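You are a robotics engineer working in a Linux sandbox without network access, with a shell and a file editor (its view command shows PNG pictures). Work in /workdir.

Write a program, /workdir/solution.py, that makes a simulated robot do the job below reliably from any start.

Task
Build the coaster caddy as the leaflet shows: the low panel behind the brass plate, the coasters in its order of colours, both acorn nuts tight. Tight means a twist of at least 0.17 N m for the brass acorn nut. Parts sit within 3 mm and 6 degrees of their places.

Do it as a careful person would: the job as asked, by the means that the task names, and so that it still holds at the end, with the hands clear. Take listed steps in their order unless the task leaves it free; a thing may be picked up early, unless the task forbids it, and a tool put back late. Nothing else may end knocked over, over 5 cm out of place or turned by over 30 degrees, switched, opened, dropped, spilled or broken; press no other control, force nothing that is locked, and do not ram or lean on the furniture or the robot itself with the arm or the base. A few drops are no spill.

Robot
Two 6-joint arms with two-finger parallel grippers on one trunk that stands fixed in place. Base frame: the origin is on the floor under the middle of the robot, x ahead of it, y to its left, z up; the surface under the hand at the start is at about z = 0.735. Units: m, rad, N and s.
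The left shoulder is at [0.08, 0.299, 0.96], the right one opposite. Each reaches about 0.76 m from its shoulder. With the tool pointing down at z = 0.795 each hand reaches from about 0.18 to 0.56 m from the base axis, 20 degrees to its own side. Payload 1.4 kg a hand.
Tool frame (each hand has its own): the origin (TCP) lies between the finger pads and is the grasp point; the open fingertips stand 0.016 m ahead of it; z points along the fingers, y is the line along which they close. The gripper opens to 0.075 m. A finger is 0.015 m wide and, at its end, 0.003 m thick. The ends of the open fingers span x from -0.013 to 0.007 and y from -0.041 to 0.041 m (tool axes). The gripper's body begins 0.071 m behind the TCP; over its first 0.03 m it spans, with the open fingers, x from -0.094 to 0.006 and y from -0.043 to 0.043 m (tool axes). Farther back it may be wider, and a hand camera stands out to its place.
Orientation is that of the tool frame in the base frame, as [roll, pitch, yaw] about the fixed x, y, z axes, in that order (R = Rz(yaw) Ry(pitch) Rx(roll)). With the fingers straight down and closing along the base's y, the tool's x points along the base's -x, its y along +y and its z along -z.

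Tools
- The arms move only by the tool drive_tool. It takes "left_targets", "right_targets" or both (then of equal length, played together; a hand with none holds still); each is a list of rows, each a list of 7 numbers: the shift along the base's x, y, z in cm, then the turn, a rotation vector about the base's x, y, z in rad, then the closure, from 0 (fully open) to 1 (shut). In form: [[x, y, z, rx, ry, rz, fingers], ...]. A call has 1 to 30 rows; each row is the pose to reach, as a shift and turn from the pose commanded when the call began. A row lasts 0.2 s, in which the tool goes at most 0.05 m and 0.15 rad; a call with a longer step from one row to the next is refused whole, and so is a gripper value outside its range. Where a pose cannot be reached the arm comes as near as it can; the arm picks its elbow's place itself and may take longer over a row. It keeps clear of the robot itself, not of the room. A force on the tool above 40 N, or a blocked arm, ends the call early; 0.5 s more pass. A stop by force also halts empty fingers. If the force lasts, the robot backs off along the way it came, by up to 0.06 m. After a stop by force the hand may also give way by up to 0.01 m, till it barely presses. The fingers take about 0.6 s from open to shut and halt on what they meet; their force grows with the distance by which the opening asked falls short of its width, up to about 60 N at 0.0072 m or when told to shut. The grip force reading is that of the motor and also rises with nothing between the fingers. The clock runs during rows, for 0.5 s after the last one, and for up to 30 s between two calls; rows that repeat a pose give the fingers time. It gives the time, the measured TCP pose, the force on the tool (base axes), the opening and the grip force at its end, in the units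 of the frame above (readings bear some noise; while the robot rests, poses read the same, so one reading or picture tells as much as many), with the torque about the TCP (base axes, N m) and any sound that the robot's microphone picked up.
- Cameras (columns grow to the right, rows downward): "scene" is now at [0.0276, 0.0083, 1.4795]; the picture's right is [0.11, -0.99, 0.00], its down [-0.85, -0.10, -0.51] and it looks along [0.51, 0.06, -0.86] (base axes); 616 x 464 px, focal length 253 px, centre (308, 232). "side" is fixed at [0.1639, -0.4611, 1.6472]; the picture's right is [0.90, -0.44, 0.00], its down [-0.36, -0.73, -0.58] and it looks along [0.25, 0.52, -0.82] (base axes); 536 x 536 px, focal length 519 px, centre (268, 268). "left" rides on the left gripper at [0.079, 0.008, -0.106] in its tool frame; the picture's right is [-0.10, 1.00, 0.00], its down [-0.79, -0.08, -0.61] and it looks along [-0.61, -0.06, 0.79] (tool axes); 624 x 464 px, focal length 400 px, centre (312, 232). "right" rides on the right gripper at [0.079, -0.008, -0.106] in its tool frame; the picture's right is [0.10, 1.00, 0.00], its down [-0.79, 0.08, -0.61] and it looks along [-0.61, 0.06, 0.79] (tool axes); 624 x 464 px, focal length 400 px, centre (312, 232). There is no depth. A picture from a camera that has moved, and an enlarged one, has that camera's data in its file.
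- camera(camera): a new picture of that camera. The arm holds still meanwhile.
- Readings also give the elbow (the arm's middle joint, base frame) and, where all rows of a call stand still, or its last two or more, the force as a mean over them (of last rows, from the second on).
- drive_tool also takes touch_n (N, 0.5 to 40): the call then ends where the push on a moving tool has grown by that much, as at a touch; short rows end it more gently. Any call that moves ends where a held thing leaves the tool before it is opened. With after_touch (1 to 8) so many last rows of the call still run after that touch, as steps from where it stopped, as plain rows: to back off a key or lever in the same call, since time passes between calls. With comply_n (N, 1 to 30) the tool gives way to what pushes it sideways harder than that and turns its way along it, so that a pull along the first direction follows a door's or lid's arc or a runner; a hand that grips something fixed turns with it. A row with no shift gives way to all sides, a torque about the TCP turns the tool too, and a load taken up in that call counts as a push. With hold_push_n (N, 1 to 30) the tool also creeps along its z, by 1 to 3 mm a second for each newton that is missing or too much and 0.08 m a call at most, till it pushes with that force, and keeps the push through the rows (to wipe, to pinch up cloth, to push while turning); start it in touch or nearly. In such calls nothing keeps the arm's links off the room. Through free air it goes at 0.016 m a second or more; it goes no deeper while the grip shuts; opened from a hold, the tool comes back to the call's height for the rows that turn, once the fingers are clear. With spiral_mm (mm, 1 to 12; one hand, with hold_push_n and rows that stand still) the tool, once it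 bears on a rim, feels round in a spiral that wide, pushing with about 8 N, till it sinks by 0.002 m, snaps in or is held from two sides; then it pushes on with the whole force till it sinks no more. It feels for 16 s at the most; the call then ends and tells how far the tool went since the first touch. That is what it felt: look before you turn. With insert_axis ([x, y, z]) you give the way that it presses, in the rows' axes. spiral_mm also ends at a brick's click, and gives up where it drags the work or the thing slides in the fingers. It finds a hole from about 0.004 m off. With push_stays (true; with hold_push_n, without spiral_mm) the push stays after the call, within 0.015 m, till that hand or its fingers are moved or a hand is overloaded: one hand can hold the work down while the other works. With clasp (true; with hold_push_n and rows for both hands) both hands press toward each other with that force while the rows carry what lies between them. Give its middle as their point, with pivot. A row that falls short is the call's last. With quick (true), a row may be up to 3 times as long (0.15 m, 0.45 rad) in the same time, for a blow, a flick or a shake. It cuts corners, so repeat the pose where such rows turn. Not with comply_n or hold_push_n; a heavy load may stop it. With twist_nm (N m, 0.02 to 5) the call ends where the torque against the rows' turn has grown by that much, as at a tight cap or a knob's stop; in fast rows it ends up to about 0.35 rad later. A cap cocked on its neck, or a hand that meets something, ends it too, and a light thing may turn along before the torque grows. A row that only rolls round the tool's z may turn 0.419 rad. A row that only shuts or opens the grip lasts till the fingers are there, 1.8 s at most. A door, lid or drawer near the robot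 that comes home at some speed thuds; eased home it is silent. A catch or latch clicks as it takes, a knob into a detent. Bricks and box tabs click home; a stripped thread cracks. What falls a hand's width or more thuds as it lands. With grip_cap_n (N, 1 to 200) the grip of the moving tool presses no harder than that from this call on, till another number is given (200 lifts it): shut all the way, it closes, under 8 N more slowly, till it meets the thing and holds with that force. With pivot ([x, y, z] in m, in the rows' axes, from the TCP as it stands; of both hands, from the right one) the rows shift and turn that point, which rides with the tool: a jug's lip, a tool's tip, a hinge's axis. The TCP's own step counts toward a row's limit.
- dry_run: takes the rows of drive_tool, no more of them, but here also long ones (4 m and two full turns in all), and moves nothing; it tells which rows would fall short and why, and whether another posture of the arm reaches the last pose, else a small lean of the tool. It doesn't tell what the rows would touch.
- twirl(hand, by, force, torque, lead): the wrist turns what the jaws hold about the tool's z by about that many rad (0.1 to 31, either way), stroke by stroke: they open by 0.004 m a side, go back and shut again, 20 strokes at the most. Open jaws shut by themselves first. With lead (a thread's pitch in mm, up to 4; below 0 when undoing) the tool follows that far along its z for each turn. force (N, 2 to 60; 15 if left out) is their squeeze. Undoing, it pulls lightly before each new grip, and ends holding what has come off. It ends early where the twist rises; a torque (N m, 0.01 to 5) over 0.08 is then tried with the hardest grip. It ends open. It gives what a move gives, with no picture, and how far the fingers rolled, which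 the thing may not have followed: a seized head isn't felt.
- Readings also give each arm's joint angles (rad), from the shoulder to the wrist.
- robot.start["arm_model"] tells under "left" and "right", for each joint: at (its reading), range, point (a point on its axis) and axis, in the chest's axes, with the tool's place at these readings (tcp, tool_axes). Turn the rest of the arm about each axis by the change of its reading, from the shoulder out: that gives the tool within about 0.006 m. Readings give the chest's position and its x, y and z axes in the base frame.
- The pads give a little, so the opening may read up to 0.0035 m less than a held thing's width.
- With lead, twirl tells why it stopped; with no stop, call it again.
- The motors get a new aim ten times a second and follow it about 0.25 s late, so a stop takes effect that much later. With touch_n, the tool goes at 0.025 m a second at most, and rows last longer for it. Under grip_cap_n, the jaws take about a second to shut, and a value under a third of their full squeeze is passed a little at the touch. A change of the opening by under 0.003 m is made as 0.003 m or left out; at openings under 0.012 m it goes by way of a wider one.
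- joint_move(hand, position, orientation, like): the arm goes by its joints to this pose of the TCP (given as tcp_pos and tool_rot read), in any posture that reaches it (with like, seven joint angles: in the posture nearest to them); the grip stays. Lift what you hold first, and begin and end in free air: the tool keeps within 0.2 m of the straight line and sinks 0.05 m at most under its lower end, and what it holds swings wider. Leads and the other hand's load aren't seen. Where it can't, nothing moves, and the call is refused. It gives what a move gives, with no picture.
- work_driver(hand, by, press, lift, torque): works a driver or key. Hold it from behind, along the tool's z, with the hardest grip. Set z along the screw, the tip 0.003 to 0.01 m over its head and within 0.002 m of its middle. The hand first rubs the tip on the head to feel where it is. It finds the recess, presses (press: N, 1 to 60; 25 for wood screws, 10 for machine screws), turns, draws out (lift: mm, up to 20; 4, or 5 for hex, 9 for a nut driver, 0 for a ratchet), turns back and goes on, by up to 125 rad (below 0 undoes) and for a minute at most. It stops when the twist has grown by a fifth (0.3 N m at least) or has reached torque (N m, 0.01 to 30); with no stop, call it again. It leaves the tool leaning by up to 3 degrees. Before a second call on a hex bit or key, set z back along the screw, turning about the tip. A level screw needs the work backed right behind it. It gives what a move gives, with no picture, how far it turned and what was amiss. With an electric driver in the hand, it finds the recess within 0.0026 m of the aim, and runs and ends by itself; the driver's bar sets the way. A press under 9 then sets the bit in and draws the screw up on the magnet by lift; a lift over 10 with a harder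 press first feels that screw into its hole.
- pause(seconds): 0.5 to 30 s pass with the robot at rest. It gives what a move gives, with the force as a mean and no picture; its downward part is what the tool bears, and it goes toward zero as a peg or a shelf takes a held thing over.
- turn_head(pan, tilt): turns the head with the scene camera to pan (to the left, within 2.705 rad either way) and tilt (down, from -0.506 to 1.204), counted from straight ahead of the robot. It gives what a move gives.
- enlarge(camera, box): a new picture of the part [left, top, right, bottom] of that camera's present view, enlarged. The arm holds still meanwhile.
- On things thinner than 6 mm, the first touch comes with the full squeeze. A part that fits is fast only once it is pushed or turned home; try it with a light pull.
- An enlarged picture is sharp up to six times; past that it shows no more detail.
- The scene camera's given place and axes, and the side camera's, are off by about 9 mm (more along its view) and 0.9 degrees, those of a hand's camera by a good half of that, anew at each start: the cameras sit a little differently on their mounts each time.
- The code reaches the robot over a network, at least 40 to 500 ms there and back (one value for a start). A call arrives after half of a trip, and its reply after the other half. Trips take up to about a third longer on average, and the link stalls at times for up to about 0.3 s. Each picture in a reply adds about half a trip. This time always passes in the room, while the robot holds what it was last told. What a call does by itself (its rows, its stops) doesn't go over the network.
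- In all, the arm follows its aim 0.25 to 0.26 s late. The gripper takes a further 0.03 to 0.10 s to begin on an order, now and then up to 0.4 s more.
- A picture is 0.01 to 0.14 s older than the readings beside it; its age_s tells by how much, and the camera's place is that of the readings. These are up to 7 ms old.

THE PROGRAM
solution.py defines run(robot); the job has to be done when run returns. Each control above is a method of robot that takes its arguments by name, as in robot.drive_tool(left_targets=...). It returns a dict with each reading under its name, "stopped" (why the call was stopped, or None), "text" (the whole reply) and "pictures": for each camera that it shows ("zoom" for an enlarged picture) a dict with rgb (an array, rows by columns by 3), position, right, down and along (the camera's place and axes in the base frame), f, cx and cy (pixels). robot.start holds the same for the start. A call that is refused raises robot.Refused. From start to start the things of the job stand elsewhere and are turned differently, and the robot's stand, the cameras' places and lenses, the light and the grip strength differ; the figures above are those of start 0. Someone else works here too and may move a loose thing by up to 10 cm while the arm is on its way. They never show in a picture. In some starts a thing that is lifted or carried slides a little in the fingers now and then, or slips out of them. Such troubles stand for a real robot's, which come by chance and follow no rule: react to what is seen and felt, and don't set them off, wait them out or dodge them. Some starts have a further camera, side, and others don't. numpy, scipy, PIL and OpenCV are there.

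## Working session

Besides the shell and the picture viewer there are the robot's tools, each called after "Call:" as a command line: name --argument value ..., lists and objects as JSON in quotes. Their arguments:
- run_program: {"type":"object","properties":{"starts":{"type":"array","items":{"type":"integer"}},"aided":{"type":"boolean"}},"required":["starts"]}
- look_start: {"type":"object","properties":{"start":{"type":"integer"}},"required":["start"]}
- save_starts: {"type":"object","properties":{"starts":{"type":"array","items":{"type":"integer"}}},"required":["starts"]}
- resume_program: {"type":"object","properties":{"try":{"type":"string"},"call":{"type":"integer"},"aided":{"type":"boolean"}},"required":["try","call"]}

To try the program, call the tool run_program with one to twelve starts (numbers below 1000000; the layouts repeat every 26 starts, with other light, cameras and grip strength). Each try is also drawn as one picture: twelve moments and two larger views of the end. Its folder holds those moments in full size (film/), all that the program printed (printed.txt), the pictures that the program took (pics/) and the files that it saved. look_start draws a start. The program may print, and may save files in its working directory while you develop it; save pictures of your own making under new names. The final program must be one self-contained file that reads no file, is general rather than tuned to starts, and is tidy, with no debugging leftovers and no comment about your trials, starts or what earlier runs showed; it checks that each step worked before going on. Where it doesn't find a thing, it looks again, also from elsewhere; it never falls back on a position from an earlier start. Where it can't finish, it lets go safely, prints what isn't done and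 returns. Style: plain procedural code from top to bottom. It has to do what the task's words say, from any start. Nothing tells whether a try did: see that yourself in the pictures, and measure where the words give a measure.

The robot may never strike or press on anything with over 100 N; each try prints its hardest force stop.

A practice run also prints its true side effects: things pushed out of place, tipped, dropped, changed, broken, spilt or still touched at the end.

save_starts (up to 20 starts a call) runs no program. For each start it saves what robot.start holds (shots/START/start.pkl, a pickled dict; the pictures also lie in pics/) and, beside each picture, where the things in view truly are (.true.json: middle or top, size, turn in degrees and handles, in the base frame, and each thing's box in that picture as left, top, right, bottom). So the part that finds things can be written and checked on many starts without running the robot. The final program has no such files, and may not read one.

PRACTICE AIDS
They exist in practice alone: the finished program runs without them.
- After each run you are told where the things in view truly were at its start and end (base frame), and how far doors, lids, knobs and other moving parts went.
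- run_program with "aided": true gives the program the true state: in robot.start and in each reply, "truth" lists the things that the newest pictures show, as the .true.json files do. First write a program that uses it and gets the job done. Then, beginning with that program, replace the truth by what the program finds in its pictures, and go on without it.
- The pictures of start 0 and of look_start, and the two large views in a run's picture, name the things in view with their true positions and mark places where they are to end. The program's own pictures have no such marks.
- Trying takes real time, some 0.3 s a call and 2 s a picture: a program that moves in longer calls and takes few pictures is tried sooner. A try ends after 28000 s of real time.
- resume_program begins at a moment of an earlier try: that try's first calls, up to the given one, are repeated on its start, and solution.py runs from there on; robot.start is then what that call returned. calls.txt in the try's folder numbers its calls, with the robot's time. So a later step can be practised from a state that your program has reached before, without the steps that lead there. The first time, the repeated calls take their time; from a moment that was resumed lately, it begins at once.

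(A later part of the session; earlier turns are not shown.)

```bash
cd /workdir/runs; tail -1 010_start0/trace.txt; tail -1 010_start24/trace.txt; sed -n '/PLAN tall panel/,$p' 010_start0/trace.txt | grep -v '^  #' | grep -v -- '->  err'| cut -c1-200
```

```text
[347] real 1232 {'drive_tool': (195, 914), 'turn_head': (1, 2), 'camera': (100, 144), 'enlarge': (51, 70)} cpu 105
[210] real 759 {'drive_tool': (126, 585), 'turn_head': (1, 2), 'camera': (52, 70), 'enlarge': (31, 34)} cpu 68
[111] PLAN tall panel l at [ 0.  0. 58.] yaw -90 pitch 35 goal [47. -0. 10.] -0 cost 0.74 room 7.4 drop 0
[114] look board:285/0.73 base:65/0.75 tall panel:178/0.72 rel  base [-3.45  0.21 -0.41]
[118] TAKE tall panel True
[124] look board:351/0.86 base:389/0.87 tall panel:256/0.88 right end:163/0.72 left end:178/0.83 rel [-28.79   0.9  165.3    0.36   0.07  -0.43] base [-3.59  0.15 -0.45] grip [-0.73  0.05  0.75  0.24 
[125]    ->  rel [ 0.55  0.66 72.59  0.22 -0.15  0.12]
[128] look board:298/0.83 base:468/0.89 tall panel:246/0.75 right end:172/0.84 left end:167/0.78 rel [ 0.04  1.1  72.74  0.26 -0.08  0.19] base [-3.56  0.12 -0.44] grip [-0.47  0.05  0.42  0.17  0.33 
[129]    ->  rel [ 0.4   0.08 69.53  0.07 -0.03 -0.05]
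[130]    ->  rel [-0.38 -0.17 60.39 -0.1  -0.02 -0.06]
[130] ENTER True
[131]    ->  rel [ 0.1  -0.39 17.83 -0.16 -0.12 -0.04]
[134] look board:264/0.81 base:575/0.89 tall panel:161/0.56 right end:168/0.83 left end:174/0.77 rel [ 0.01 -0.31 17.79 -0.14 -0.07 -0.06] base [-3.66  0.08 -0.37] grip [-0.53  0.05  0.32  0.23  0.29 
[135]    ->  rel [ 0.61 -0.17  4.26 -0.15 -0.2   0.07]
[136]    ->  rel [ 0.13  0.15 -0.43 -0.15 -0.2   0.17]
[141] look board:297/0.83 base:707/0.83 tall panel:178/0.65 rel [ 0.19 -0.3   0.02  0.07  0.    0.11] base [-3.67  0.06 -0.39]
[141] INSERT tall panel True [ 0.19 -0.3   0.02  0.07  0.    0.11]
[141] tall panel True
[141] PLAN low panel l at [ 0.  0. 33.] yaw -90 pitch 10 goal [-54.   0.  10.] -0 cost 1.42 room 5.0 drop 6
[144] look board:290/0.71 base:33/0.94 low panel:157/0.69 rel  base [-3.36  0.37 -0.18]
[148] TAKE low panel True
[154] look board:363/0.88 base:777/0.85 low panel:195/0.56 right end:229/0.62 left end:137/0.79 rel [-8.87 -0.61 97.8  -0.39 -0.17  0.21] base [-3.63  0.12 -0.41] grip [-1.08  0.17 -0.29  0.08 -0.52  
[155]    ->  rel [-1.76 -0.13 73.94 -0.11 -0.06  0.3 ]
[158] look board:348/0.89 base:759/0.86 low panel:213/0.64 right end:218/0.58 left end:123/0.77 rel [-1.97 -0.02 74.34 -0.14 -0.04  0.37] base [-3.65  0.06 -0.46] grip [-1.03  0.22 -0.62  0.11 -0.59  
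[159]    ->  rel [ 0.11  0.51 68.24 -0.11 -0.06  0.14]
[160]    ->  rel [ 0.77  0.26 60.37  0.09  0.18  0.06]
[160] ENTER True
[161]    ->  rel [ 0.48 -0.11 17.71 -0.04 -0.04  0.01]
[164] look board:325/0.86 base:503/0.75 low panel:165/0.64 right end:213/0.53 left end:114/0.74 rel [ 0.09 -1.97 17.05  0.49 -0.01 -0.14] base [-3.58  0.03 -0.44] grip [-3.17 -0.04  0.54  0.14 -0.09  
[165]    ->  rel [ 0.37  0.93  8.8   0.11  0.04 -0.05]
[166]    ->  rel [ 0.49  0.97  5.71  0.11  0.04 -0.05]
[171] look board:350/0.88 base:646/0.79 low panel:186/0.38 rel [ 1.54  0.47  0.47 -0.82  0.18  0.05] base [-3.53  0.1  -0.47]
[171] INSERT low panel False [ 1.54  0.47  0.47 -0.82  0.18  0.05]
[171] low panel False
[171] PLAN first black coaster l at [ 0.  0. 81.] yaw -0 pitch 20 goal [ -4. -13.  10.] -0 cost 0.46 room 8.0 drop 0
[174] look board:225/0.84 base:173/0.70 first black coaster:157/0.80 rel  base [-3.78 -0.01 -0.53]
[178] TAKE first black coaster True
[183] look board:352/0.82 base:537/0.76 first black coaster:201/0.82 rel [ -1.71   1.76 109.4   -0.03   0.3   -0.29] base [-3.67  0.05 -0.48] grip [0.66 0.25 0.75 0.01 0.25 0.22]
[184]    ->  rel [-0.46 -1.25 22.27  0.04  0.21 -0.15]
[187] look board:287/0.79 base:519/0.75 first black coaster:138/0.72 rel [-0.69 -2.02 22.58 -0.07  0.23 -0.1 ] base [-3.75  0.13 -0.47] grip [0.65 0.11 0.22 0.01 0.21 0.1 ]
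[188]    ->  rel [ 0.24  0.43 15.78  0.32 -0.14  0.2 ]
[189]    ->  rel [ 1.05  0.4   7.83 -0.09 -0.2   0.27]
[189] ENTER True
[190]    ->  rel [ 1.03  0.55 -0.31 -0.03 -0.14 -0.  ]
[195] look board:323/0.82 base:516/0.71 first black coaster:128/0.79 rel [ 0.88  0.49 -0.18  0.12  0.13 -0.21] base [-3.79  0.06 -0.48]
[195] INSERT first black coaster True [ 0.88  0.49 -0.18  0.12  0.13 -0.21]
[195] first black coaster True
[195] PLAN second black coaster l at [ 0.  0. 81.] yaw -0 pitch 15 goal [-4. 13. 10.] -0 cost 0.48 room 8.0 drop 0
[198] look board:321/0.75 base:49/0.63 second black coaster:160/0.80 rel  base [-4.07 -0.14 -0.73]
[202] TAKE second black coaster True
[207] look board:315/0.90 base:459/0.70 second black coaster:194/0.81 rel [ -1.21  -1.76 110.4   -0.12   0.11  -0.97] base [-3.66  0.01 -0.47] grip [ 0.57 -0.02 -0.61  0.08 -0.13  0.07]
[208]    ->  rel [-0.45  1.77 21.6   0.41  0.04  0.27]
[211] look board:250/0.86 base:443/0.67 second black coaster:101/0.55 rel [ 0.26  1.73 21.82  0.43 -0.4   0.29] base [-3.73 -0.05 -0.51] grip [ 0.6   0.05 -0.64  0.02 -0.58  0.06]
[212]    ->  rel [ 0.67  1.25 16.76  0.14 -0.45  0.35]
[213]    ->  rel [ 0.28 -0.59  6.43 -0.18  0.36 -0.22]
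[213] ENTER True
[214]    ->  rel [ 0.54 -0.59 -0.36 -0.13  0.46 -0.21]
[219] look board:274/0.87 base:440/0.63 second black coaster:96/0.61 rel [ 0.8  -0.69 -1.05 -0.71  0.06 -0.59] base [-3.71 -0.14 -0.51]
[219] INSERT second black coaster True [ 0.8  -0.69 -1.05 -0.71  0.06 -0.59]
[219] second black coaster True
[219] PLAN first green coaster l at [ 0.  0. 81.] yaw -0 pitch 30 goal [ -4. -39.  10.] -1 cost 0.46 room 8.0 drop 0
[222] look board:297/0.79 base:137/0.75 first green coaster:154/0.76 rel  base [-3.94 -0.05 -0.64]
[227] TAKE first green coaster True
[233] look board:356/0.86 base:389/0.76 first green coaster:192/0.86 rel [ -2.65  -2.77 111.13  -0.2   -0.01  -0.66] base [-3.72  0.02 -0.47] grip [ 0.83  0.26 -0.36  0.   -0.1   0.16]
[234]    ->  rel [ 1.23  1.67 20.96 -0.13 -0.07  0.24]
[237] look board:321/0.82 base:433/0.76 first green coaster:122/0.64 rel [ 1.01  1.49 20.84 -0.27  0.03  0.44] base [-3.72  0.08 -0.51] grip [ 1.22  0.15 -0.43  0.06  0.03  0.07]
[238]    ->  rel [ 0.37 -0.06 15.01  0.21 -0.08  0.1 ]
[239]    ->  rel [-0.38  0.17  7.73 -0.12 -0.02  0.05]
[239] ENTER True
[240]    ->  rel [-0.15  0.33 -0.46 -0.09 -0.02  0.11]
[245] look board:353/0.86 base:427/0.77 first green coaster:82/0.63 rel [-0.04  0.3   0.1   0.07 -0.27  0.13] base [-3.75  0.12 -0.48]
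[245] INSERT first green coaster True [-0.04  0.3   0.1   0.07 -0.27  0.13]
[245] first green coaster True
[245] PLAN second green coaster l at [ 0.  0. 81.] yaw -0 pitch 15 goal [-3. 39. 10.] -0 cost 0.46 room 7.7 drop 0
[248] look board:351/0.78 base:0/0.00 second green coaster:156/0.85 rel  base [-3.75  0.12 -0.48]
[253] TAKE second green coaster True
[258] look board:482/0.78 base:362/0.60 second green coaster:235/0.72 rel [ -2.48   1.2  108.38  -0.11  -0.01  -0.29] base [-3.64 -0.01 -0.46] grip [2.33 0.09 2.84 0.06 0.04 0.18]
[259]    ->  rel [ 0.23  0.13 21.22 -0.04 -0.15 -0.22]
[262] look board:427/0.75 base:338/0.49 second green coaster:161/0.56 rel [-0.39 -0.18 21.6  -0.14  0.33 -0.2 ] base [-3.64 -0.08 -0.48] grip [2.02 0.11 2.95 0.02 0.44 0.06]
[263]    ->  rel [-0.53 -0.41 16.3  -0.15  0.45  0.14]
[264]    ->  rel [ 1.12 -0.44  7.12  0.13 -0.26 -0.  ]
[264] ENTER True
[265]    ->  rel [ 1.03  0.14 -0.61  0.23 -0.26 -0.  ]
[270] look board:472/0.76 base:345/0.49 second green coaster:119/0.66 rel [ 0.81  0.15 -0.2   0.07  0.12  0.04] base [-3.65 -0.05 -0.47]
[270] INSERT second green coaster True [ 0.81  0.15 -0.2   0.07  0.12  0.04]
[270] second green coaster True
[270] PLAN first burgundy coaster l at [-30.   0.  81.] yaw -0 pitch 50 goal [ -4. -65.  10.] -0 cost 1.75 room 5.6 drop 0
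[273] look board:292/0.80 base:92/0.72 first burgundy coaster:130/0.86 rel  base [-3.73 -0.08 -0.63]
[277] TAKE first burgundy coaster True
[283] look board:357/0.82 base:227/0.74 first burgundy coaster:162/0.90 rel [  0.78   0.76 112.5    0.5    0.4   -0.66] base [-3.8   0.02 -0.46] grip [ 0.88  0.21  0.52 -0.06  0.08  0.14]
[284]    ->  rel [-0.86 -0.11 20.66  0.16  0.06  0.21]
[287] look board:368/0.88 base:175/0.89 first burgundy coaster:57/0.39 rel [-0.84 -0.19 20.64 -0.03 -0.17  0.32] base [-3.62 -0.05 -0.5 ] grip [ 1.13  0.09  0.21  0.02 -0.13  0.05]
[288]    ->  rel [ 0.44  0.31 16.35 -0.13 -0.32  0.32]
[289]    ->  rel [ 0.32 -0.21  8.09  0.04 -0.13 -0.15]
[289] ENTER True
[290]    ->  rel [ 1.5  -0.12 -0.38  0.03 -0.31  0.07]
[295] look board:365/0.84 base:156/0.96 first burgundy coaster:66/0.48 rel [ 1.53 -0.09 -0.59 -0.75 -0.05  0.02] base [-3.59  0.1  -0.53]
[295] INSERT first burgundy coaster False [ 1.53 -0.09 -0.59 -0.75 -0.05  0.02]
[295] first burgundy coaster False
[295] PLAN second burgundy coaster l at [-30.   0.  81.] yaw -0 pitch 55 goal [-3. 65. 10.] -1 cost 1.63 room 6.2 drop 0
[298] look board:387/0.78 base:0/0.00 second burgundy coaster:158/0.84 rel  base [-3.59  0.1  -0.53]
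[303] TAKE second burgundy coaster True
[308] look board:259/0.71 base:214/0.47 second burgundy coaster:167/0.91 rel [ -0.79   2.44 111.37   0.54  -0.31  -0.09] base [-3.71 -0.17 -0.49] grip [ 0.07  0.19  0.12 -0.04 -0.03  0.17]
[309]    ->  rel [-0.45  0.05 20.77  0.11 -0.04  0.09]
[312] look board:312/0.82 base:203/0.71 second burgundy coaster:91/0.79 rel [-0.65 -0.12 20.9  -0.07  0.21  0.2 ] base [-3.7  -0.37 -0.48] grip [-0.21  0.1   0.1  -0.02  0.22  0.04]
[313]    ->  rel [-0.38 -0.45 16.1  -0.23  0.26  0.12]
[314]    ->  rel [ 0.49 -0.1   7.74  0.05  0.05 -0.22]
[314] ENTER True
[315]    ->  rel [ 3.47  0.12 -0.3  -0.07 -0.6   0.14]
[320] look board:284/0.72 base:200/0.54 second burgundy coaster:73/0.85 rel [ 3.03  0.15 -0.16 -0.   -0.03  0.24] base [-3.54 -0.33 -0.54]
[320] INSERT second burgundy coaster False [ 3.03  0.15 -0.16 -0.   -0.03  0.24]
[320] second burgundy coaster False
[320] PLAN handle l at [ 0.  0. 14.] yaw -90 pitch 40 goal [ -4.  -0. 135.] -1 cost 0.50 room 8.0 drop 0
[324] look board:151/0.78 base:13/0.77 handle:226/0.79 rel  base [-3.47 -0.05 -0.53]
[329] TAKE handle True
[334] look board:489/0.86 base:180/0.35 handle:307/0.80 rel [ 1.28 -0.54 42.61 -0.08 -0.19  0.04] base [-3.36 -0.21 -0.67] grip [-1.18  0.16 -0.8   0.11  0.09  0.2 ]
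[335]    ->  rel [ 0.06  0.25 31.63 -0.1  -0.27  0.04]
[338] look board:494/0.87 base:162/0.40 handle:307/0.77 rel [ 0.33  0.06 31.99 -0.1  -0.29 -0.02] base [-3.65 -0.23 -0.66] grip [-1.24  0.19 -0.78  0.13  0.12  0.21]
[339]    ->  rel [-0.25  0.23 24.32  0.04  0.1  -0.08]
[340]    ->  rel [-0.81 -0.3  17.26  0.05  0.06 -0.09]
[340] ENTER True
[341]    ->  rel [-0.46 -0.73  5.01 -0.06  0.09 -0.12]
[342]    ->  rel [-0.39 -0.66 -0.19 -0.06  0.07 -0.1 ]
[347] look board:478/0.86 base:188/0.43 handle:315/0.68 rel [-0.54 -0.56  0.24  0.15 -0.87  0.14] base [-3.58 -0.26 -0.63]
[347] INSERT handle True [-0.54 -0.56  0.24  0.15 -0.87  0.14]
[347] handle True
[347] real 1232 {'drive_tool': (195, 914), 'turn_head': (1, 2), 'camera': (100, 144), 'enlarge': (51, 70)} cpu 105
```

View /workdir/runs/010_start0/film.png

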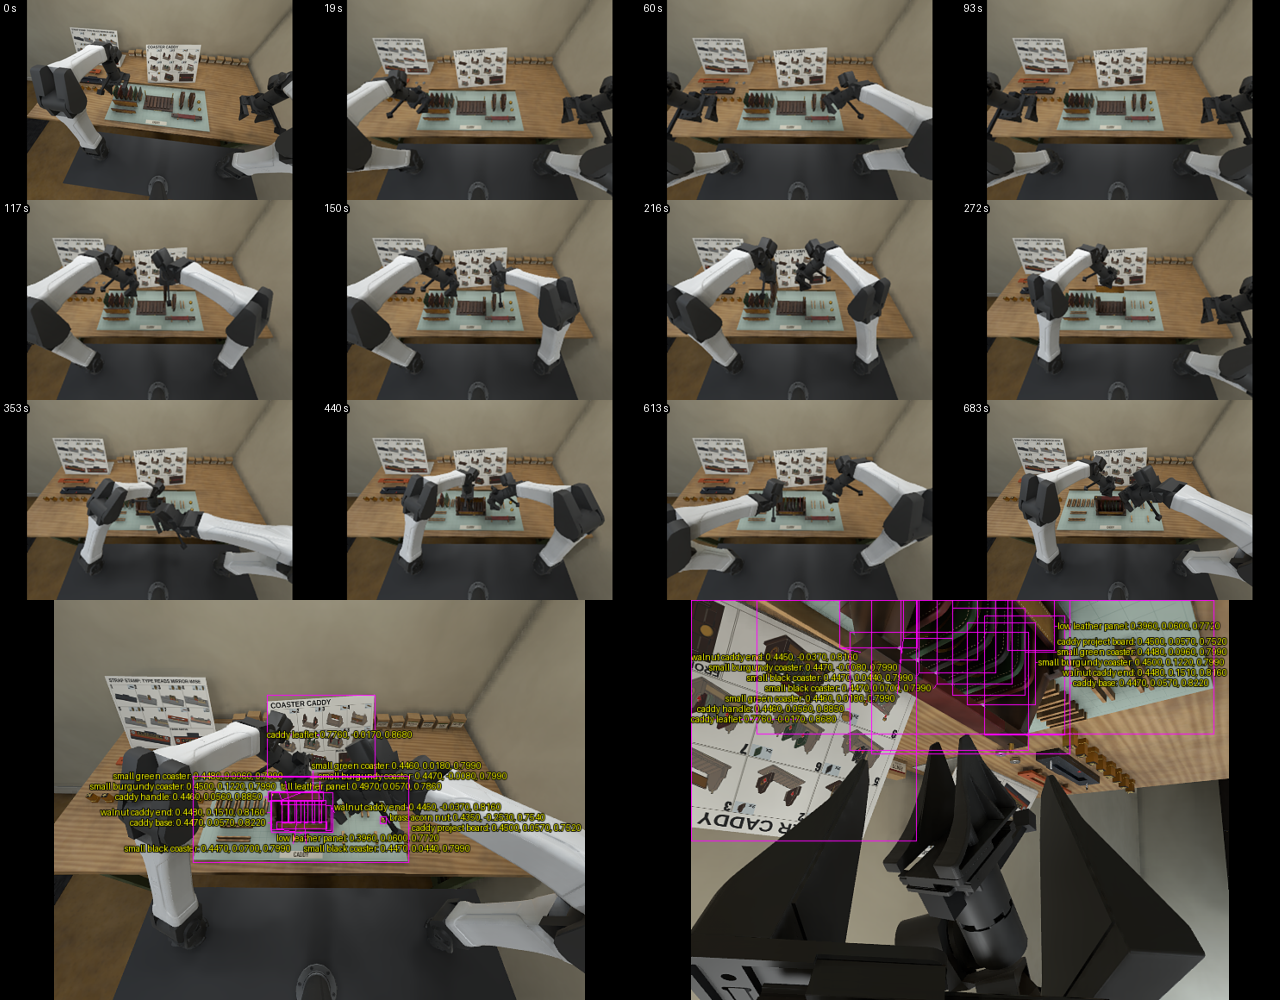

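```bash
cd /workdir; ls; ls src dev runs; wc -l src/*; cat src/p1_shapes.py src/p2_vision.py
```

```text
dev
old
pics
runs
shots
solution.py
src
start0
summ.py
summ2.py
dev:
G.json
__pycache__
build.py
ctl0.py
e1.py
e2.py
e3.py
ed.py
hooks.py
kin.py
kin0.py
m1.py
m2.py
m3.py
m4.py
m5.py
m6.py
m7.py
m8.py
mont.py
replay.py
show.py
sol.py
t1.py
t2.py
t3.py
t4.py
t5.py
t6.py
t7.py
t8.py
util.py
v1.py
vis0.py

runs:
003_start1
004_start1
005_start1
006_start1
007_start2
008_start2
009_start2
010_start0
010_start24

src:
p1_shapes.py
p2_vision.py
p3_arms.py
p4_moves.py
p5_looking.py
p6_planning.py
p7_handling.py
  263 src/p1_shapes.py
  246 src/p2_vision.py
  207 src/p3_arms.py
  274 src/p4_moves.py
   89 src/p5_looking.py
  104 src/p6_planning.py
  159 src/p7_handling.py
 1342 total
"""Builds the coaster caddy with both arms.

Lengths are millimetres and poses are 4 x 4 matrices. The working frame is that of the
project board: its origin lies on the middle of the mat, x away from the robot, z up.
Every thing is a model of convex solids whose edges are fitted to the pictures.
"""
import itertools
from types import SimpleNamespace as Record

import cv2
import numpy as np
from scipy.linalg import block_diag
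from scipy.spatial import ConvexHull
from scipy.spatial.transform import Rotation


# ---------------------------------------------------------------- poses

def unit(v):
    return v / np.maximum(np.linalg.norm(v, axis=-1, keepdims=True), 1e-12)


def pose(position=(0, 0, 0), axes=np.eye(3)):
    T = np.eye(4)
    T[:3, :3], T[:3, 3] = axes, position
    return T


def upright(x=0, y=0, z=0, yaw=0):
    """A pose that is turned about the vertical only (degrees)."""
    return pose((x, y, z), Rotation.from_euler("z", yaw, degrees=True).as_matrix())


def tool_pose(position, yaw, pitch):
    """Fingers down, then leaning ahead by pitch, then turned by yaw (degrees)."""
    return pose(position, Rotation.from_euler("ZY", [yaw, 180 - pitch], degrees=True).as_matrix())


def inverse(T):
    return pose(-T[:3, :3].T @ T[:3, 3], T[:3, :3].T)


def apply(T, points):
    return points @ np.swapaxes(T[..., :3, :3], -1, -2) + (T[:3, 3] if T.ndim == 2 else T[:, None, :3, 3])


def motion(step):
    """The pose, or the poses, given by a shift and a rotation vector."""
    step = np.asarray(step, float)
    T = np.zeros(step.shape[:-1] + (4, 4))
    T[..., :3, :3] = Rotation.from_rotvec(step[..., 3:]).as_matrix()
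    T[..., :3, 3], T[..., 3, 3] = step[..., :3], 1
    return T


def between(A, B):
    """Shift and rotation vector from pose A to pose B, in the axes of A."""
    T = inverse(A) @ B
    return np.r_[T[:3, 3], Rotation.from_matrix(T[:3, :3]).as_rotvec()]


def spread(shift, turn):
    """Covariance of a pose from its deviations in mm and degrees."""
    return np.diag(np.r_[np.ones(3) * shift, np.radians(np.ones(3) * turn)] ** 2 + 1e-12)


def place_of(thing):
    return thing.pose if thing.parent is None else place_of(thing.parent) @ thing.pose


def put(thing, T, parent):
    """Sets a thing at T, from now on riding with parent."""
    thing.parent = parent
    thing.pose = T if parent is None else inverse(place_of(parent)) @ T


def rides_with(thing, other):
    return thing is not None and (thing is other or rides_with(thing.parent, other))


# ---------------------------------------------------------------- models

(MAT, WALNUT, BRASS, PINE, TAN, RED, BLACK, GREEN, WINE, HOLE, PAPER, TABLE, FINGER, ROBOT,
 UNKNOWN, LINE) = range(16)
COLOURS = np.array([
    [165, 185, 172], [98, 68, 60], [165, 130, 45], [170, 130, 90], [150, 100, 42], [135, 50, 55],
    [58, 56, 58], [52, 90, 56], [105, 45, 48], [15, 10, 8], [215, 210, 198], [170, 130, 85],
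    [40, 40, 40], [40, 40, 40], [175, 160, 135], [0, 0, 0]], float)

ROD_Y, ROD_TOP, FLOOR, RIB_TOP = 93.4, 157.0, 10.0, 23.5
END_HEIGHT, SHOULDER, GROOVE_X = 125.0, 66.0, 50.6
SLOT_PITCH, HANDLE_HEIGHT, NUT_RADIUS, NUT_WALL = 26.0, 12.0, 12.5, 11.0


def solid(corners, material, rounding=0.5):
    """A convex solid with its face planes and, for each edge, its ends and both face normals."""
    corners = np.array(corners, float)
    hull = ConvexHull(corners)
    planes, face = np.unique(hull.equations.round(6) + 0.0, axis=0, return_inverse=True)
    face = face.ravel()
    edges = [(*corners[np.delete(hull.simplices[i], k)], planes[face[i], :3], planes[face[j], :3])
             for i, around in enumerate(hull.neighbors) for k, j in enumerate(around)
             if face[i] < face[j]]
    return Record(corners=corners, planes=planes, edges=edges, rounding=rounding,
                  materials=np.full(len(planes), material), low=corners.min(0), high=corners.max(0))


def box(xs, ys, zs, material, rounding=0.5):
    return solid(list(itertools.product(xs, ys, zs)), material, rounding)


def lifted(outline, axis, level):
    return np.insert(np.array(outline, float), axis, level, axis=1)


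def prism(outline, axis, levels, material, rounding=0.5):
    return solid(np.concatenate([lifted(outline, axis, h) for h in levels]), material, rounding)


def circle(radius, count, centre=(0, 0)):
    angles = (np.arange(count) + 0.5) * 2 * np.pi / count
    return centre + radius * np.c_[np.cos(angles), np.sin(angles)]


def painted(outline, axis, level, facing, inner, outer):
    """The border of a patch of colour on a face."""
    points, normal = lifted(outline, axis, level), np.eye(3)[axis] * facing
    if np.cross(points[1] - points[0], points[2] - points[1]) @ normal < 0:
        points = points[::-1]
    return [(a, b, normal, inner, outer) for a, b in zip(points, np.roll(points, -1, 0))]


def depth_in(solids, points):
    """How far each point lies outside the nearest solid; below zero inside."""
    return np.min([(points @ s.planes[:, :3].T + s.planes[:, 3]).max(1) for s in solids], axis=0)


def shape(solids, marks=(), plain=(), length=5.0):
    """A model: its solids, and its edges and marks cut into short pieces. Plain solids give none."""
    lines = [(a, b, n1, n2, s.rounding, -1, -1) for s in solids for a, b, n1, n2 in s.edges]
    lines += [(np.array(a), np.array(b), n, n, 0, inner, outer) for a, b, n, inner, outer in marks]
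    rows = []
    for a, b, *rest in lines:
        count = max(1, round(np.linalg.norm(b - a) / length))
        rows += [np.hstack([a + (b - a) * (k + 0.5) / count, (b - a) / (2 * count), *rest])
                 for k in range(count)]
    rows, every = np.reshape(rows, (-1, 15)), [*solids, *plain]
    middle, n1, n2 = rows[:, :3], rows[:, 6:9], rows[:, 9:12]
    cosine = (n1 * n2).sum(1, keepdims=True)
    over = [middle + 0.3 * (a + unit(a * cosine - b)) for a, b in ((n1, n2), (n2, n1))]
    rows = rows[(rows[:, 13] >= 0) | (np.minimum(*[depth_in(every, p) for p in over]) > 0)]
    corners = np.concatenate([s.corners for s in every])
    return Record(solids=every, low=corners.min(0), high=corners.max(0), middle=rows[:, :3],
                  half=rows[:, 3:6], n1=rows[:, 6:9], n2=rows[:, 9:12], rounding=rows[:, 12:13],
                  paint=rows[:, 13:15].astype(int))


def board_shape():
    """The cutting mat with its grid, back rail, label and the holders of the parts."""
    solids = [box((-175, 175), (-370, 370), (-9, 0), MAT, 0),
              box((168.7, 175), (-370, 370), (0, 23.8), PINE, 0)]
    for s in (-1, 1):
        solids += [box((5.4, 74.6), (y + s * 4.1, y + s * 9.4), (0, 15.5), PINE, 0)
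                   for y in 150 + 37 * np.arange(6)]
        solids += [box((-4.8, 64.8), (y + s * 9, y + s * 14.6), (0, 13.5), PINE, 0) for y in (-170, -240)]
        solids += [box((x + s * 4.3, x + s * 9.5), (185.4, 304.6), (0, 11.3), PINE, 0) for x in (-45, -100)]
        solids += [box((-114.8, -65.2), (s * 60 - 214.8, s * 60 - 205.2), (0, 10), PINE, 0)]
    xs, ys, up = -167.49 + 25.39 * np.arange(13), -353.85 + 25.41 * np.arange(29), np.eye(3)[2]
    grid = [((x, ys[0], 0), (x, ys[-1], 0), up, LINE, MAT) for x in xs]
    grid += [((xs[0], y, 0), (160, y, 0), up, LINE, MAT) for y in ys]
    return shape(solids, grid, [box((-165, -131), (-76, 76), (-1, 0.3), PAPER),
                                box((-200, 300), (-450, 450), (-40, -9), TABLE)], length=8)


def base_shape():
    sides = [-84.5, *[(k - 2.5) * SLOT_PITCH + s * 3.7 for k in range(6) for s in (-1, 1)], 84.5]
    solids = [box((-62, 62), (-112, 112), (0, FLOOR), WALNUT, 2)]
    solids += [box((-45.5, 45.5), sides[k:k + 2], (FLOOR, RIB_TOP), WALNUT, 0.1) for k in range(0, 14, 2)]
    solids += [prism(circle(2.92, 16, (0, y)), 2, (FLOOR, ROD_TOP), BRASS, 0.8) for y in (-ROD_Y, ROD_Y)]
    return shape(solids, plain=[box((-63.5, -62), (-30, 30), (1, FLOOR), BRASS)])


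def end_shape():
    """Grooves on the +y face, star on the -y face."""
    top = [(-43.2, SHOULDER), (43.2, SHOULDER), (16.2, END_HEIGHT), (-16.2, END_HEIGHT)]
    solids = [prism(top, 1, (-8, 8), WALNUT, 2.7), box((-47.3, 47.3), (-8, 8), (0, SHOULDER), WALNUT, 1.4),
              prism(circle(26.45, 24, (0, 48)), 1, (-8.6, -8), TAN, 0.1)]
    for s in (-1, 1):
        solids += [box((s * 47.3, s * 53.9), (-8, 3.4), (0, SHOULDER), WALNUT, 1.4),
                   box((s * 53.9, s * 60), (-8, 8), (0, SHOULDER), WALNUT, 1.4)]
    return shape(solids, painted(circle(3.68, 10), 2, END_HEIGHT, 1, HOLE, WALNUT))


def panel_shape(height):
    sheet = box((-3, 3), (-89.5, 89.5), (0, height), TAN, 1.2)
    sheet.materials[np.abs(sheet.planes[:, 0]) < 0.5] = WINE
    return shape([sheet])


def coaster_shape(colour):
    outline = [(32 * sx + 13 * np.cos(a), 45 + 32 * sz + 13 * np.sin(a))
               for k, (sx, sz) in enumerate([(1, 1), (-1, 1), (-1, -1), (1, -1)])
               for a in (k + np.linspace(0, 1, 5)) * np.pi / 2]
    rings = [line for s in (-1, 1) for radius, inner, outer in ((34.4, TAN, colour), (30.8, colour, TAN))
             for line in painted(circle(radius, 36, (0, 45)), 1, 3 * s, s, inner, outer)]
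    return shape([prism(outline, 1, (-3, 3), colour, 0.9)], rings)


def handle_shape():
    solids = [box((-13, 13), ys, (0, HANDLE_HEIGHT), material, 0.5)
              for ys, material in (((-108, -58.7), WALNUT), ((-58.7, 58.7), RED), ((58.7, 108), WALNUT))]
    return shape(solids, [line for y in (-ROD_Y, ROD_Y)
                          for line in painted(circle(4.17, 10, (0, y)), 2, HANDLE_HEIGHT, 1, HOLE, WALNUT)])


def nut_shape():
    profile = [(NUT_RADIUS, 0), (NUT_RADIUS, NUT_WALL), (10.8, 15), (7.6, 18), (3, 19.8)]
    return shape([solid(np.concatenate([lifted(circle(r, 20), 2, z) for r, z in profile]), BRASS, 0.3)])


# Sections of a finger in the tool frame: z, x of its near and far edge, y of its outer and inner face.
FINGER_SECTIONS = np.array([
    [15.0, 5.42, -5.13, 2.91, 0.09], [7.2, 5.47, -13.38, 4.31, 0.19], [-5.8, 5.46, -23.88, 6.6, 0.39],
    [-12.8, 5.81, -30.49, 7.72, 0.94], [-19.8, 5.96, -36.56, 10.52, 1.29], [-27.8, 5.98, -44.1, 13.87, 1.86],
    [-37.8, 5.97, -55, 18.09, 1], [-47.8, 5.86, -75, 22.4, 1], [-71, 6, -88, 30, 1]])


def finger_shape(side):
    cuts = [[(near, side * outer, z), (near, side * inner, z), (far, side * inner, z)]
            for z, near, far, outer, inner in FINGER_SECTIONS]
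    slabs = [solid(a + b, FINGER, 0) for a, b in zip(cuts, cuts[1:])]
    return shape(slabs[:6], plain=slabs[6:], length=2.5)


def gripper_shape():
    return shape([], plain=[box((-94, 6), (-43, 43), (-101, -71), ROBOT),
                            prism(circle(32, 8, (-44, 0)), 2, (-200, -101), ROBOT),
                            box((-15, 60), (-8, 8), (-140, -120), ROBOT)])


def link_shape(length):
    return shape([], plain=[prism(circle(45, 8), 2, (-35, length + 35), ROBOT)])


def new_thing(name, model, T=np.eye(4), parent=None):
    return Record(name=name, shape=model, pose=T, parent=parent)


def kit():
    """The board and its parts, each in its holder. The nuts lie loose and are searched for."""
    end, nut = end_shape(), nut_shape()
    coasters = {colour: coaster_shape(code) for colour, code in
                (("black", BLACK), ("green", GREEN), ("burgundy", WINE))}
    things = [new_thing("board", board_shape()), new_thing("base", base_shape()),
              new_thing("right end", end, upright(30, -240)), new_thing("left end", end, upright(30, -170)),
              new_thing("tall panel", panel_shape(64), upright(-45, 245)),
              new_thing("low panel", panel_shape(36), upright(-100, 245)),
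              new_thing("handle", handle_shape(), upright(-90, -210, 10)),
              new_thing("right nut", nut, upright(50, -310)), new_thing("left nut", nut, upright(-15, -310))]
    for k, colour in enumerate(["black", "green", "burgundy", "black", "burgundy", "green"]):
        name = f"{'first' if k < 3 else 'second'} {colour} coaster"
        things.append(new_thing(name, coasters[colour], upright(40, 150 + 37 * k)))
    return {thing.name: thing for thing in things}


# ---------------------------------------------------------------- vision

EDGE_WORTH = 0.4  # neighbouring pieces of an edge err alike, so each counts for less than one measurement


def new_view(picture, eye):
    """A picture, taken from the place of the frame eye."""
    rgb = np.asarray(picture["rgb"], np.float32)
    return Record(image=cv2.GaussianBlur(rgb, (0, 0), 0.6), f=picture["f"], eye=eye,
                  centre=np.array([picture["cx"], picture["cy"]]) - 0.5, size=np.array(rgb.shape[1::-1]))


def to_pixels(view, points):
    """Pixels of points that are given in the camera's own frame."""
    return points[..., :2] / np.maximum(points[..., 2:], 1.0) * view.f + view.centre


def project(view, points):
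    return to_pixels(view, apply(inverse(place_of(view.eye)), points))


def cast(view, pixels, things):
    """What each pixel should show: point, distance, material, colour and the thing's index."""
    camera = place_of(view.eye)
    rays = unit(np.c_[(pixels - view.centre) / view.f, np.ones(len(pixels))]) @ camera[:3, :3].T
    distance, material = np.full(len(rays), 5000.0), np.full(len(rays), UNKNOWN)
    light, owner = np.ones(len(rays)), np.full(len(rays), -1)
    for index, thing in enumerate(things):
        T = place_of(thing)
        origin, ways = apply(inverse(T), camera[:3, 3]), rays @ T[:3, :3]
        for s in thing.shape.solids:
            middle = (s.low + s.high) / 2 - origin
            near = np.flatnonzero(middle @ middle - (ways @ middle) ** 2 < np.sum((s.high - s.low) ** 2) / 4)
            slope = s.planes[:, :3] @ ways[near].T + 1e-12
            meet = -(s.planes[:, :3] @ origin + s.planes[:, 3])[:, None] / slope
            entries = np.where(slope < 0, meet, -np.inf)
            entry, leave = entries.max(0), np.where(slope > 0, meet, np.inf).min(0)
            hit = (entry > 0) & (entry < leave) & (entry < distance[near])
            face, near = entries[:, hit].argmax(0), near[hit]
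            distance[near], material[near], owner[near] = entry[hit], s.materials[face], index
            light[near] = 0.5 + 0.5 * np.clip(s.planes[face, :3] @ T[2, :3], 0, 1)
    return Record(point=camera[:3, 3] + rays * distance[:, None], distance=distance, material=material,
                  light=light, colour=COLOURS[material] * light[:, None], owner=owner)


def facing_edges(thing, origin):
    """The edge pieces of a thing that face a camera, shifted as far as their rounding makes them seem."""
    model, T = thing.shape, place_of(thing)
    sight = unit(apply(inverse(T), origin) - model.middle)
    a, b = (model.n1 * sight).sum(1), (model.n2 * sight).sum(1)
    cosine, mark = (model.n1 * model.n2).sum(1), model.paint[:, 0] >= 0
    rim, ridge = (a > 0) != (b > 0), unit(model.n1 + model.n2)
    outward = unit(np.cross(model.half, sight))
    outward *= np.sign((outward * np.where(mark[:, None], np.cross(model.half, model.n1), ridge))
                       .sum(1, keepdims=True))
    core = model.middle - model.rounding * (model.n1 + model.n2) / (1.001 + cosine[:, None])
    points = core + model.rounding * np.where(rim[:, None], outward, ridge)
    keep = np.where(mark, a > 0.2, rim | (cosine < 0.8) & (a > 0))
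    R = T[:3, :3].T
    return apply(T, points[keep]), model.half[keep] @ R, outward[keep] @ R, model.paint[keep]


def subset(record, chosen):
    return Record(**{key: value[chosen] for key, value in vars(record).items()})


def expected_edges(view, things, used):
    """The edge pieces of the used things that the view should show with some contrast."""
    camera = place_of(view.eye)
    found = [facing_edges(thing, camera[:3, 3]) for thing in used]
    e = Record(**{key: np.concatenate(parts)
                  for key, parts in zip(("point", "half", "outward", "paint"), zip(*found))})
    numbers = {id(thing): index for index, thing in enumerate(things)}
    e.owner = np.repeat([numbers[id(thing)] for thing in used], [len(f[0]) for f in found])
    e.pixel = project(view, e.point)
    e.along = project(view, e.point + e.half) - e.pixel
    e.length = np.linalg.norm(e.along, axis=1)
    e = subset(e, (e.pixel > 6).all(1) & (e.pixel < view.size - 7).all(1) & (e.length > 0.7)
               & ((e.point - camera[:3, 3]) @ camera[:3, 2] > 30))
    e.across = unit(e.along[:, ::-1] * [1, -1])
    e.across *= np.sign(((project(view, e.point + e.outward) - e.pixel) * e.across).sum(1, keepdims=True))
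    e.distance, e.line = np.linalg.norm(e.point - camera[:3, 3], axis=1), e.paint[:, 0] == LINE
    aside = np.where(e.line, 4.0, 2.0)[:, None] * e.across
    both = cast(view, np.r_[e.pixel - aside, e.pixel + aside], things)
    inner, outer = subset(both, slice(len(aside))), subset(both, slice(len(aside), None))
    mark, slack = e.paint[:, :1] >= 0, 4 + 8 * e.distance / view.f
    first = np.where(mark, COLOURS[e.paint[:, 0]] * inner.light[:, None], inner.colour)
    second = np.where(mark, COLOURS[e.paint[:, 1]] * outer.light[:, None], outer.colour)
    e.step, e.tones = unit(second - first), tones(second) - tones(first)
    e.contrast = np.linalg.norm(second - first, axis=1) / (np.linalg.norm(first + second, axis=1) / 2 + 30)
    seen = (inner.owner == e.owner) & (np.abs(inner.distance - e.distance) < 3 * slack)
    seen &= (np.minimum(inner.distance, outer.distance) > e.distance - slack - 4) & (outer.material != ROBOT)
    seen &= ~mark[:, 0] | (outer.owner == e.owner)
    seen &= np.where(e.line, (inner.material == MAT) & (outer.material == MAT), e.contrast > 0.2)
    return subset(e, seen)


def find_edges(view, e, reach):
    """Offset in pixels from each expected piece to the edge in the picture, and how clear that is."""
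    span = int(np.ceil(reach.max()))
    across, along = np.arange(-span - 3, span + 4), np.linspace(-0.85, 0.85, 5)
    grid = (e.pixel[:, None, None] + across[:, None, None] * e.across[:, None, None]
            + along[:, None] * e.along[:, None, None]).astype(np.float32)
    strip = cv2.remap(view.image, grid.reshape(len(grid), -1, 2), None, cv2.INTER_LINEAR,
                      borderMode=cv2.BORDER_REPLICATE).reshape(len(grid), -1, len(along), 3).mean(2)
    step = ((strip[:, 3:-1] - strip[:, 1:-3]) * e.step[:, None]).sum(2)
    level = np.linalg.norm(strip[:, 3:-1] + strip[:, 1:-3], axis=2) / 2 + 30
    grey = strip.mean(2)
    dip, slant = (grey[:, 4:] + grey[:, :-4]) / 2 - grey[:, 2:-2], np.abs(grey[:, 4:] - grey[:, :-4])
    thin = (dip - slant / 2) / (grey[:, 2:-2] + 20) / 0.025 * (dip < grey[:, 2:-2] / 4)
    signal = np.where(e.line[:, None], dip, step)
    clear = np.where(e.line[:, None], thin, step / level / (0.45 * e.contrast[:, None].clip(0.3, 0.9)))
    before, here, after, offsets = signal[:, :-2], signal[:, 1:-1], signal[:, 2:], across[3:-3]
    peak = (here >= before) & (here > after) & (np.abs(offsets) <= reach[:, None] + 0.5)
    clear = peak * clear[:, 1:-1].clip(0, 1) * (0.6 + 0.4 * here / np.maximum(here.max(1, keepdims=True), 1e-6))
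    best = np.arange(len(grid)), (clear * np.exp(-0.5 * (offsets / (0.6 * reach[:, None])) ** 2)).argmax(1)
    fine = 0.5 * (before - after)[best] / np.minimum((before - 2 * here + after)[best], -1e-6)
    return offsets[best[1]] + fine.clip(-0.5, 0.5), np.where(clear[best] > 0.3, clear[best], 0)


def edge_slopes(view, e, things, frames):
    """How many pixels each edge piece moves for small motions of the frames."""
    camera = place_of(view.eye)
    local = apply(inverse(camera), e.point)
    slope = (np.c_[e.across, -(e.across * local[:, :2]).sum(1) / local[:, 2]]
             * view.f / local[:, 2:]) @ camera[:3, :3].T
    blocks = []
    for frame in frames:
        T = place_of(frame)
        sign = np.array([rides_with(t, frame) for t in things], float)[e.owner] - rides_with(view.eye, frame)
        blocks += [sign[:, None] * part @ T[:3, :3] for part in (slope, np.cross(e.point - T[:3, 3], slope))]
    return np.hstack(blocks)


def fit(views, things, used, free, rounds=6, first_reach=14):
    """Moves the free frames, given as (frame, covariance), until the models match the pictures.

    Returns each frame's new covariance and, for each used thing, how many of its edge pieces
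    should show and the share of them that was found.
    """
    frames, starts = [f for f, _ in free], [f.pose for f, _ in free]
    prior = np.zeros((6 * len(free),) * 2)
    for k, (_, covariance) in enumerate(free):
        prior[6 * k:6 * k + 6, 6 * k:6 * k + 6] = covariance
    stiffness, covariance, limits = np.linalg.inv(prior), prior, np.geomspace(first_reach, 2, rounds - 1)
    for limit in [*limits, 2]:
        rows = [np.zeros((0, 5 + len(prior)))]
        for view in views:
            e = expected_edges(view, things, used)
            if len(e.point):
                J = edge_slopes(view, e, things, frames)
                reach = np.clip(3 * np.sqrt(((J @ prior) * J).sum(1)), 2, limit)
                offset, clear = find_edges(view, e, reach)
                noise = np.maximum(np.hypot(0.35, 0.15 * view.f / e.distance), reach / 4)
                rows.append(np.c_[offset, clear * ~(e.line & (reach > 5)), noise, e.owner, e.line, J])
        rows = np.concatenate(rows)
        (offset, clear, noise, owner, line), J = rows[:, :5].T, rows[:, 5:]
        moved = np.concatenate([between(start, frame.pose) for start, frame in zip(starts, frames)])
        step = np.zeros(len(prior))
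        for _ in range(6):
            weight = EDGE_WORTH * clear / (noise ** 2 + (offset - J @ step) ** 2)
            covariance = np.linalg.inv(J.T @ (J * weight[:, None]) + stiffness)
            step = covariance @ (J.T @ (weight * offset) - stiffness @ moved)
        for k, frame in enumerate(frames):
            frame.pose = frame.pose @ motion(step[6 * k:6 * k + 6])
    good = (clear > 0) & (np.abs(offset - J @ step) < 2 * noise)
    own = {t.name: (owner == k) & (line == 0) for k, t in enumerate(things)}
    return Record(covariance={f.name: covariance[6 * k:6 * k + 6, 6 * k:6 * k + 6] for k, f in enumerate(frames)},
                  count={name: int(m.sum()) for name, m in own.items()},
                  share={name: good[m].sum() / max(m.sum(), 1) for name, m in own.items()},
                  overall=good[line == 0].sum() / max((line == 0).sum(), 20))


def tones(colours):
    """Brightness and two hues; a change of light or colour cast only adds a constant to them."""
    r, g, b = np.moveaxis(np.log(colours + 12.0), -1, 0)
    return np.stack([g, 2 * (r - g), 2 * (b - g)], -1).astype(np.float32)


def pixel_grid(low, high, count):
    gap = np.sqrt(np.prod(high - low) / count)
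    return np.mgrid[low[0] + gap / 2:high[0]:gap, low[1] + gap / 2:high[1]:gap].reshape(2, -1).T


def tone_image(view, blur, hiding):
    """The picture's tones, and as a fourth layer where none of the hiding things is in the way."""
    columns, lines = view.size // 8
    pixels = (np.mgrid[:lines, :columns].reshape(2, -1).T[:, ::-1] + 0.5) * 8 - 0.5
    free = (cast(view, pixels, hiding).owner < 0).reshape(lines, columns).astype(np.float32)
    free = cv2.resize(cv2.erode(free, np.ones((3, 3))), tuple(view.size))
    return np.dstack([cv2.GaussianBlur(tones(view.image), (0, 0), blur), free])


def likeness(view, layers, points, expected):
    """For each set of points in the camera's frame, how well the picture follows the expected tones."""
    seen = cv2.remap(layers, to_pixels(view, points).astype(np.float32), None, cv2.INTER_LINEAR)
    weight = seen[..., 3:] > 0.99
    total = weight.sum(1, keepdims=True) + 1e-3
    a, b = [(x - (x * weight).sum(1, keepdims=True) / total) * weight for x in (seen[..., :3], expected)]
    match = (a * b).sum((1, 2)) / np.sqrt((a * a).sum((1, 2)) * (b * b).sum((1, 2)) + 1e-3)
    return match * np.minimum(1, total[:, 0, 0] / (0.2 * len(expected)))


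def rough_fit(view, things, hiding, frame, covariance, seed=0):
    """Random search for the pose of a frame that carries the camera, by the colours of the picture."""
    random, start = np.random.default_rng(seed), frame.pose
    mean, scatter, stiffness = np.zeros(6), 1.5 * covariance, np.linalg.inv(covariance)
    to_eye = inverse(place_of(view.eye)) @ place_of(frame)
    for blur, count in ((9, 1500), (8, 500), (6, 400), (5, 300), (4, 300), (3, 300), (2, 200), (2, 200)):
        hits = cast(view, pixel_grid(-0.08 * view.size, 1.08 * view.size, 2000), things)
        hits = subset(hits, hits.owner >= 0)
        points, expected = hits.point.astype(np.float32), tones(hits.colour)
        steps = random.multivariate_normal(mean, scatter, count)
        outer = place_of(frame) @ inverse(frame.pose) @ start
        cameras = (to_eye @ np.linalg.inv(outer @ motion(steps))).astype(np.float32)
        scores = likeness(view, tone_image(view, blur, hiding), apply(cameras, points), expected)
        best = steps[np.argsort(0.002 * ((steps @ stiffness) * steps).sum(1) - scores)[:25]]
        scatter = 0.15 * scatter + (best - mean).T @ (best - mean) / len(best) * 0.5 + np.cov(best.T) * 0.5
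        mean = best[:12].mean(0)
        frame.pose = start @ motion(mean)
    return scores.max()


def sweep(view, things, used, frame, steps, blur):
    """How well the edges of the used things would match the picture after each step of the frame."""
    e, T = expected_edges(view, things, used), place_of(frame)
    if len(e.point) < 8:
        return np.zeros(len(steps))
    e = subset(e, slice(None, None, 1 + len(e.point) // 150))
    moves = T @ motion(steps) @ inverse(T)
    moves = np.linalg.inv(moves) if rides_with(view.eye, frame) else moves
    pixels = to_pixels(view, apply(inverse(place_of(view.eye)) @ moves, e.point))
    image = cv2.GaussianBlur(tones(view.image), (0, 0), blur)
    inner, outer = [cv2.remap(image, (pixels + s * 2 * blur * e.across).astype(np.float32), None,
                              cv2.INTER_LINEAR, borderMode=cv2.BORDER_REPLICATE) for s in (-1, 1)]
    change = outer - inner
    along = (change * unit(e.tones)).sum(2)
    return (along / np.maximum(np.linalg.norm(change, axis=2), 0.6 * np.linalg.norm(e.tones, axis=1))).mean(1)


def grid_steps(*ranges):
    """Every combination of the given shifts along x, y and z."""
    shifts = np.array(list(itertools.product(*ranges)), float)
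    return np.c_[shifts, np.zeros_like(shifts)]
```

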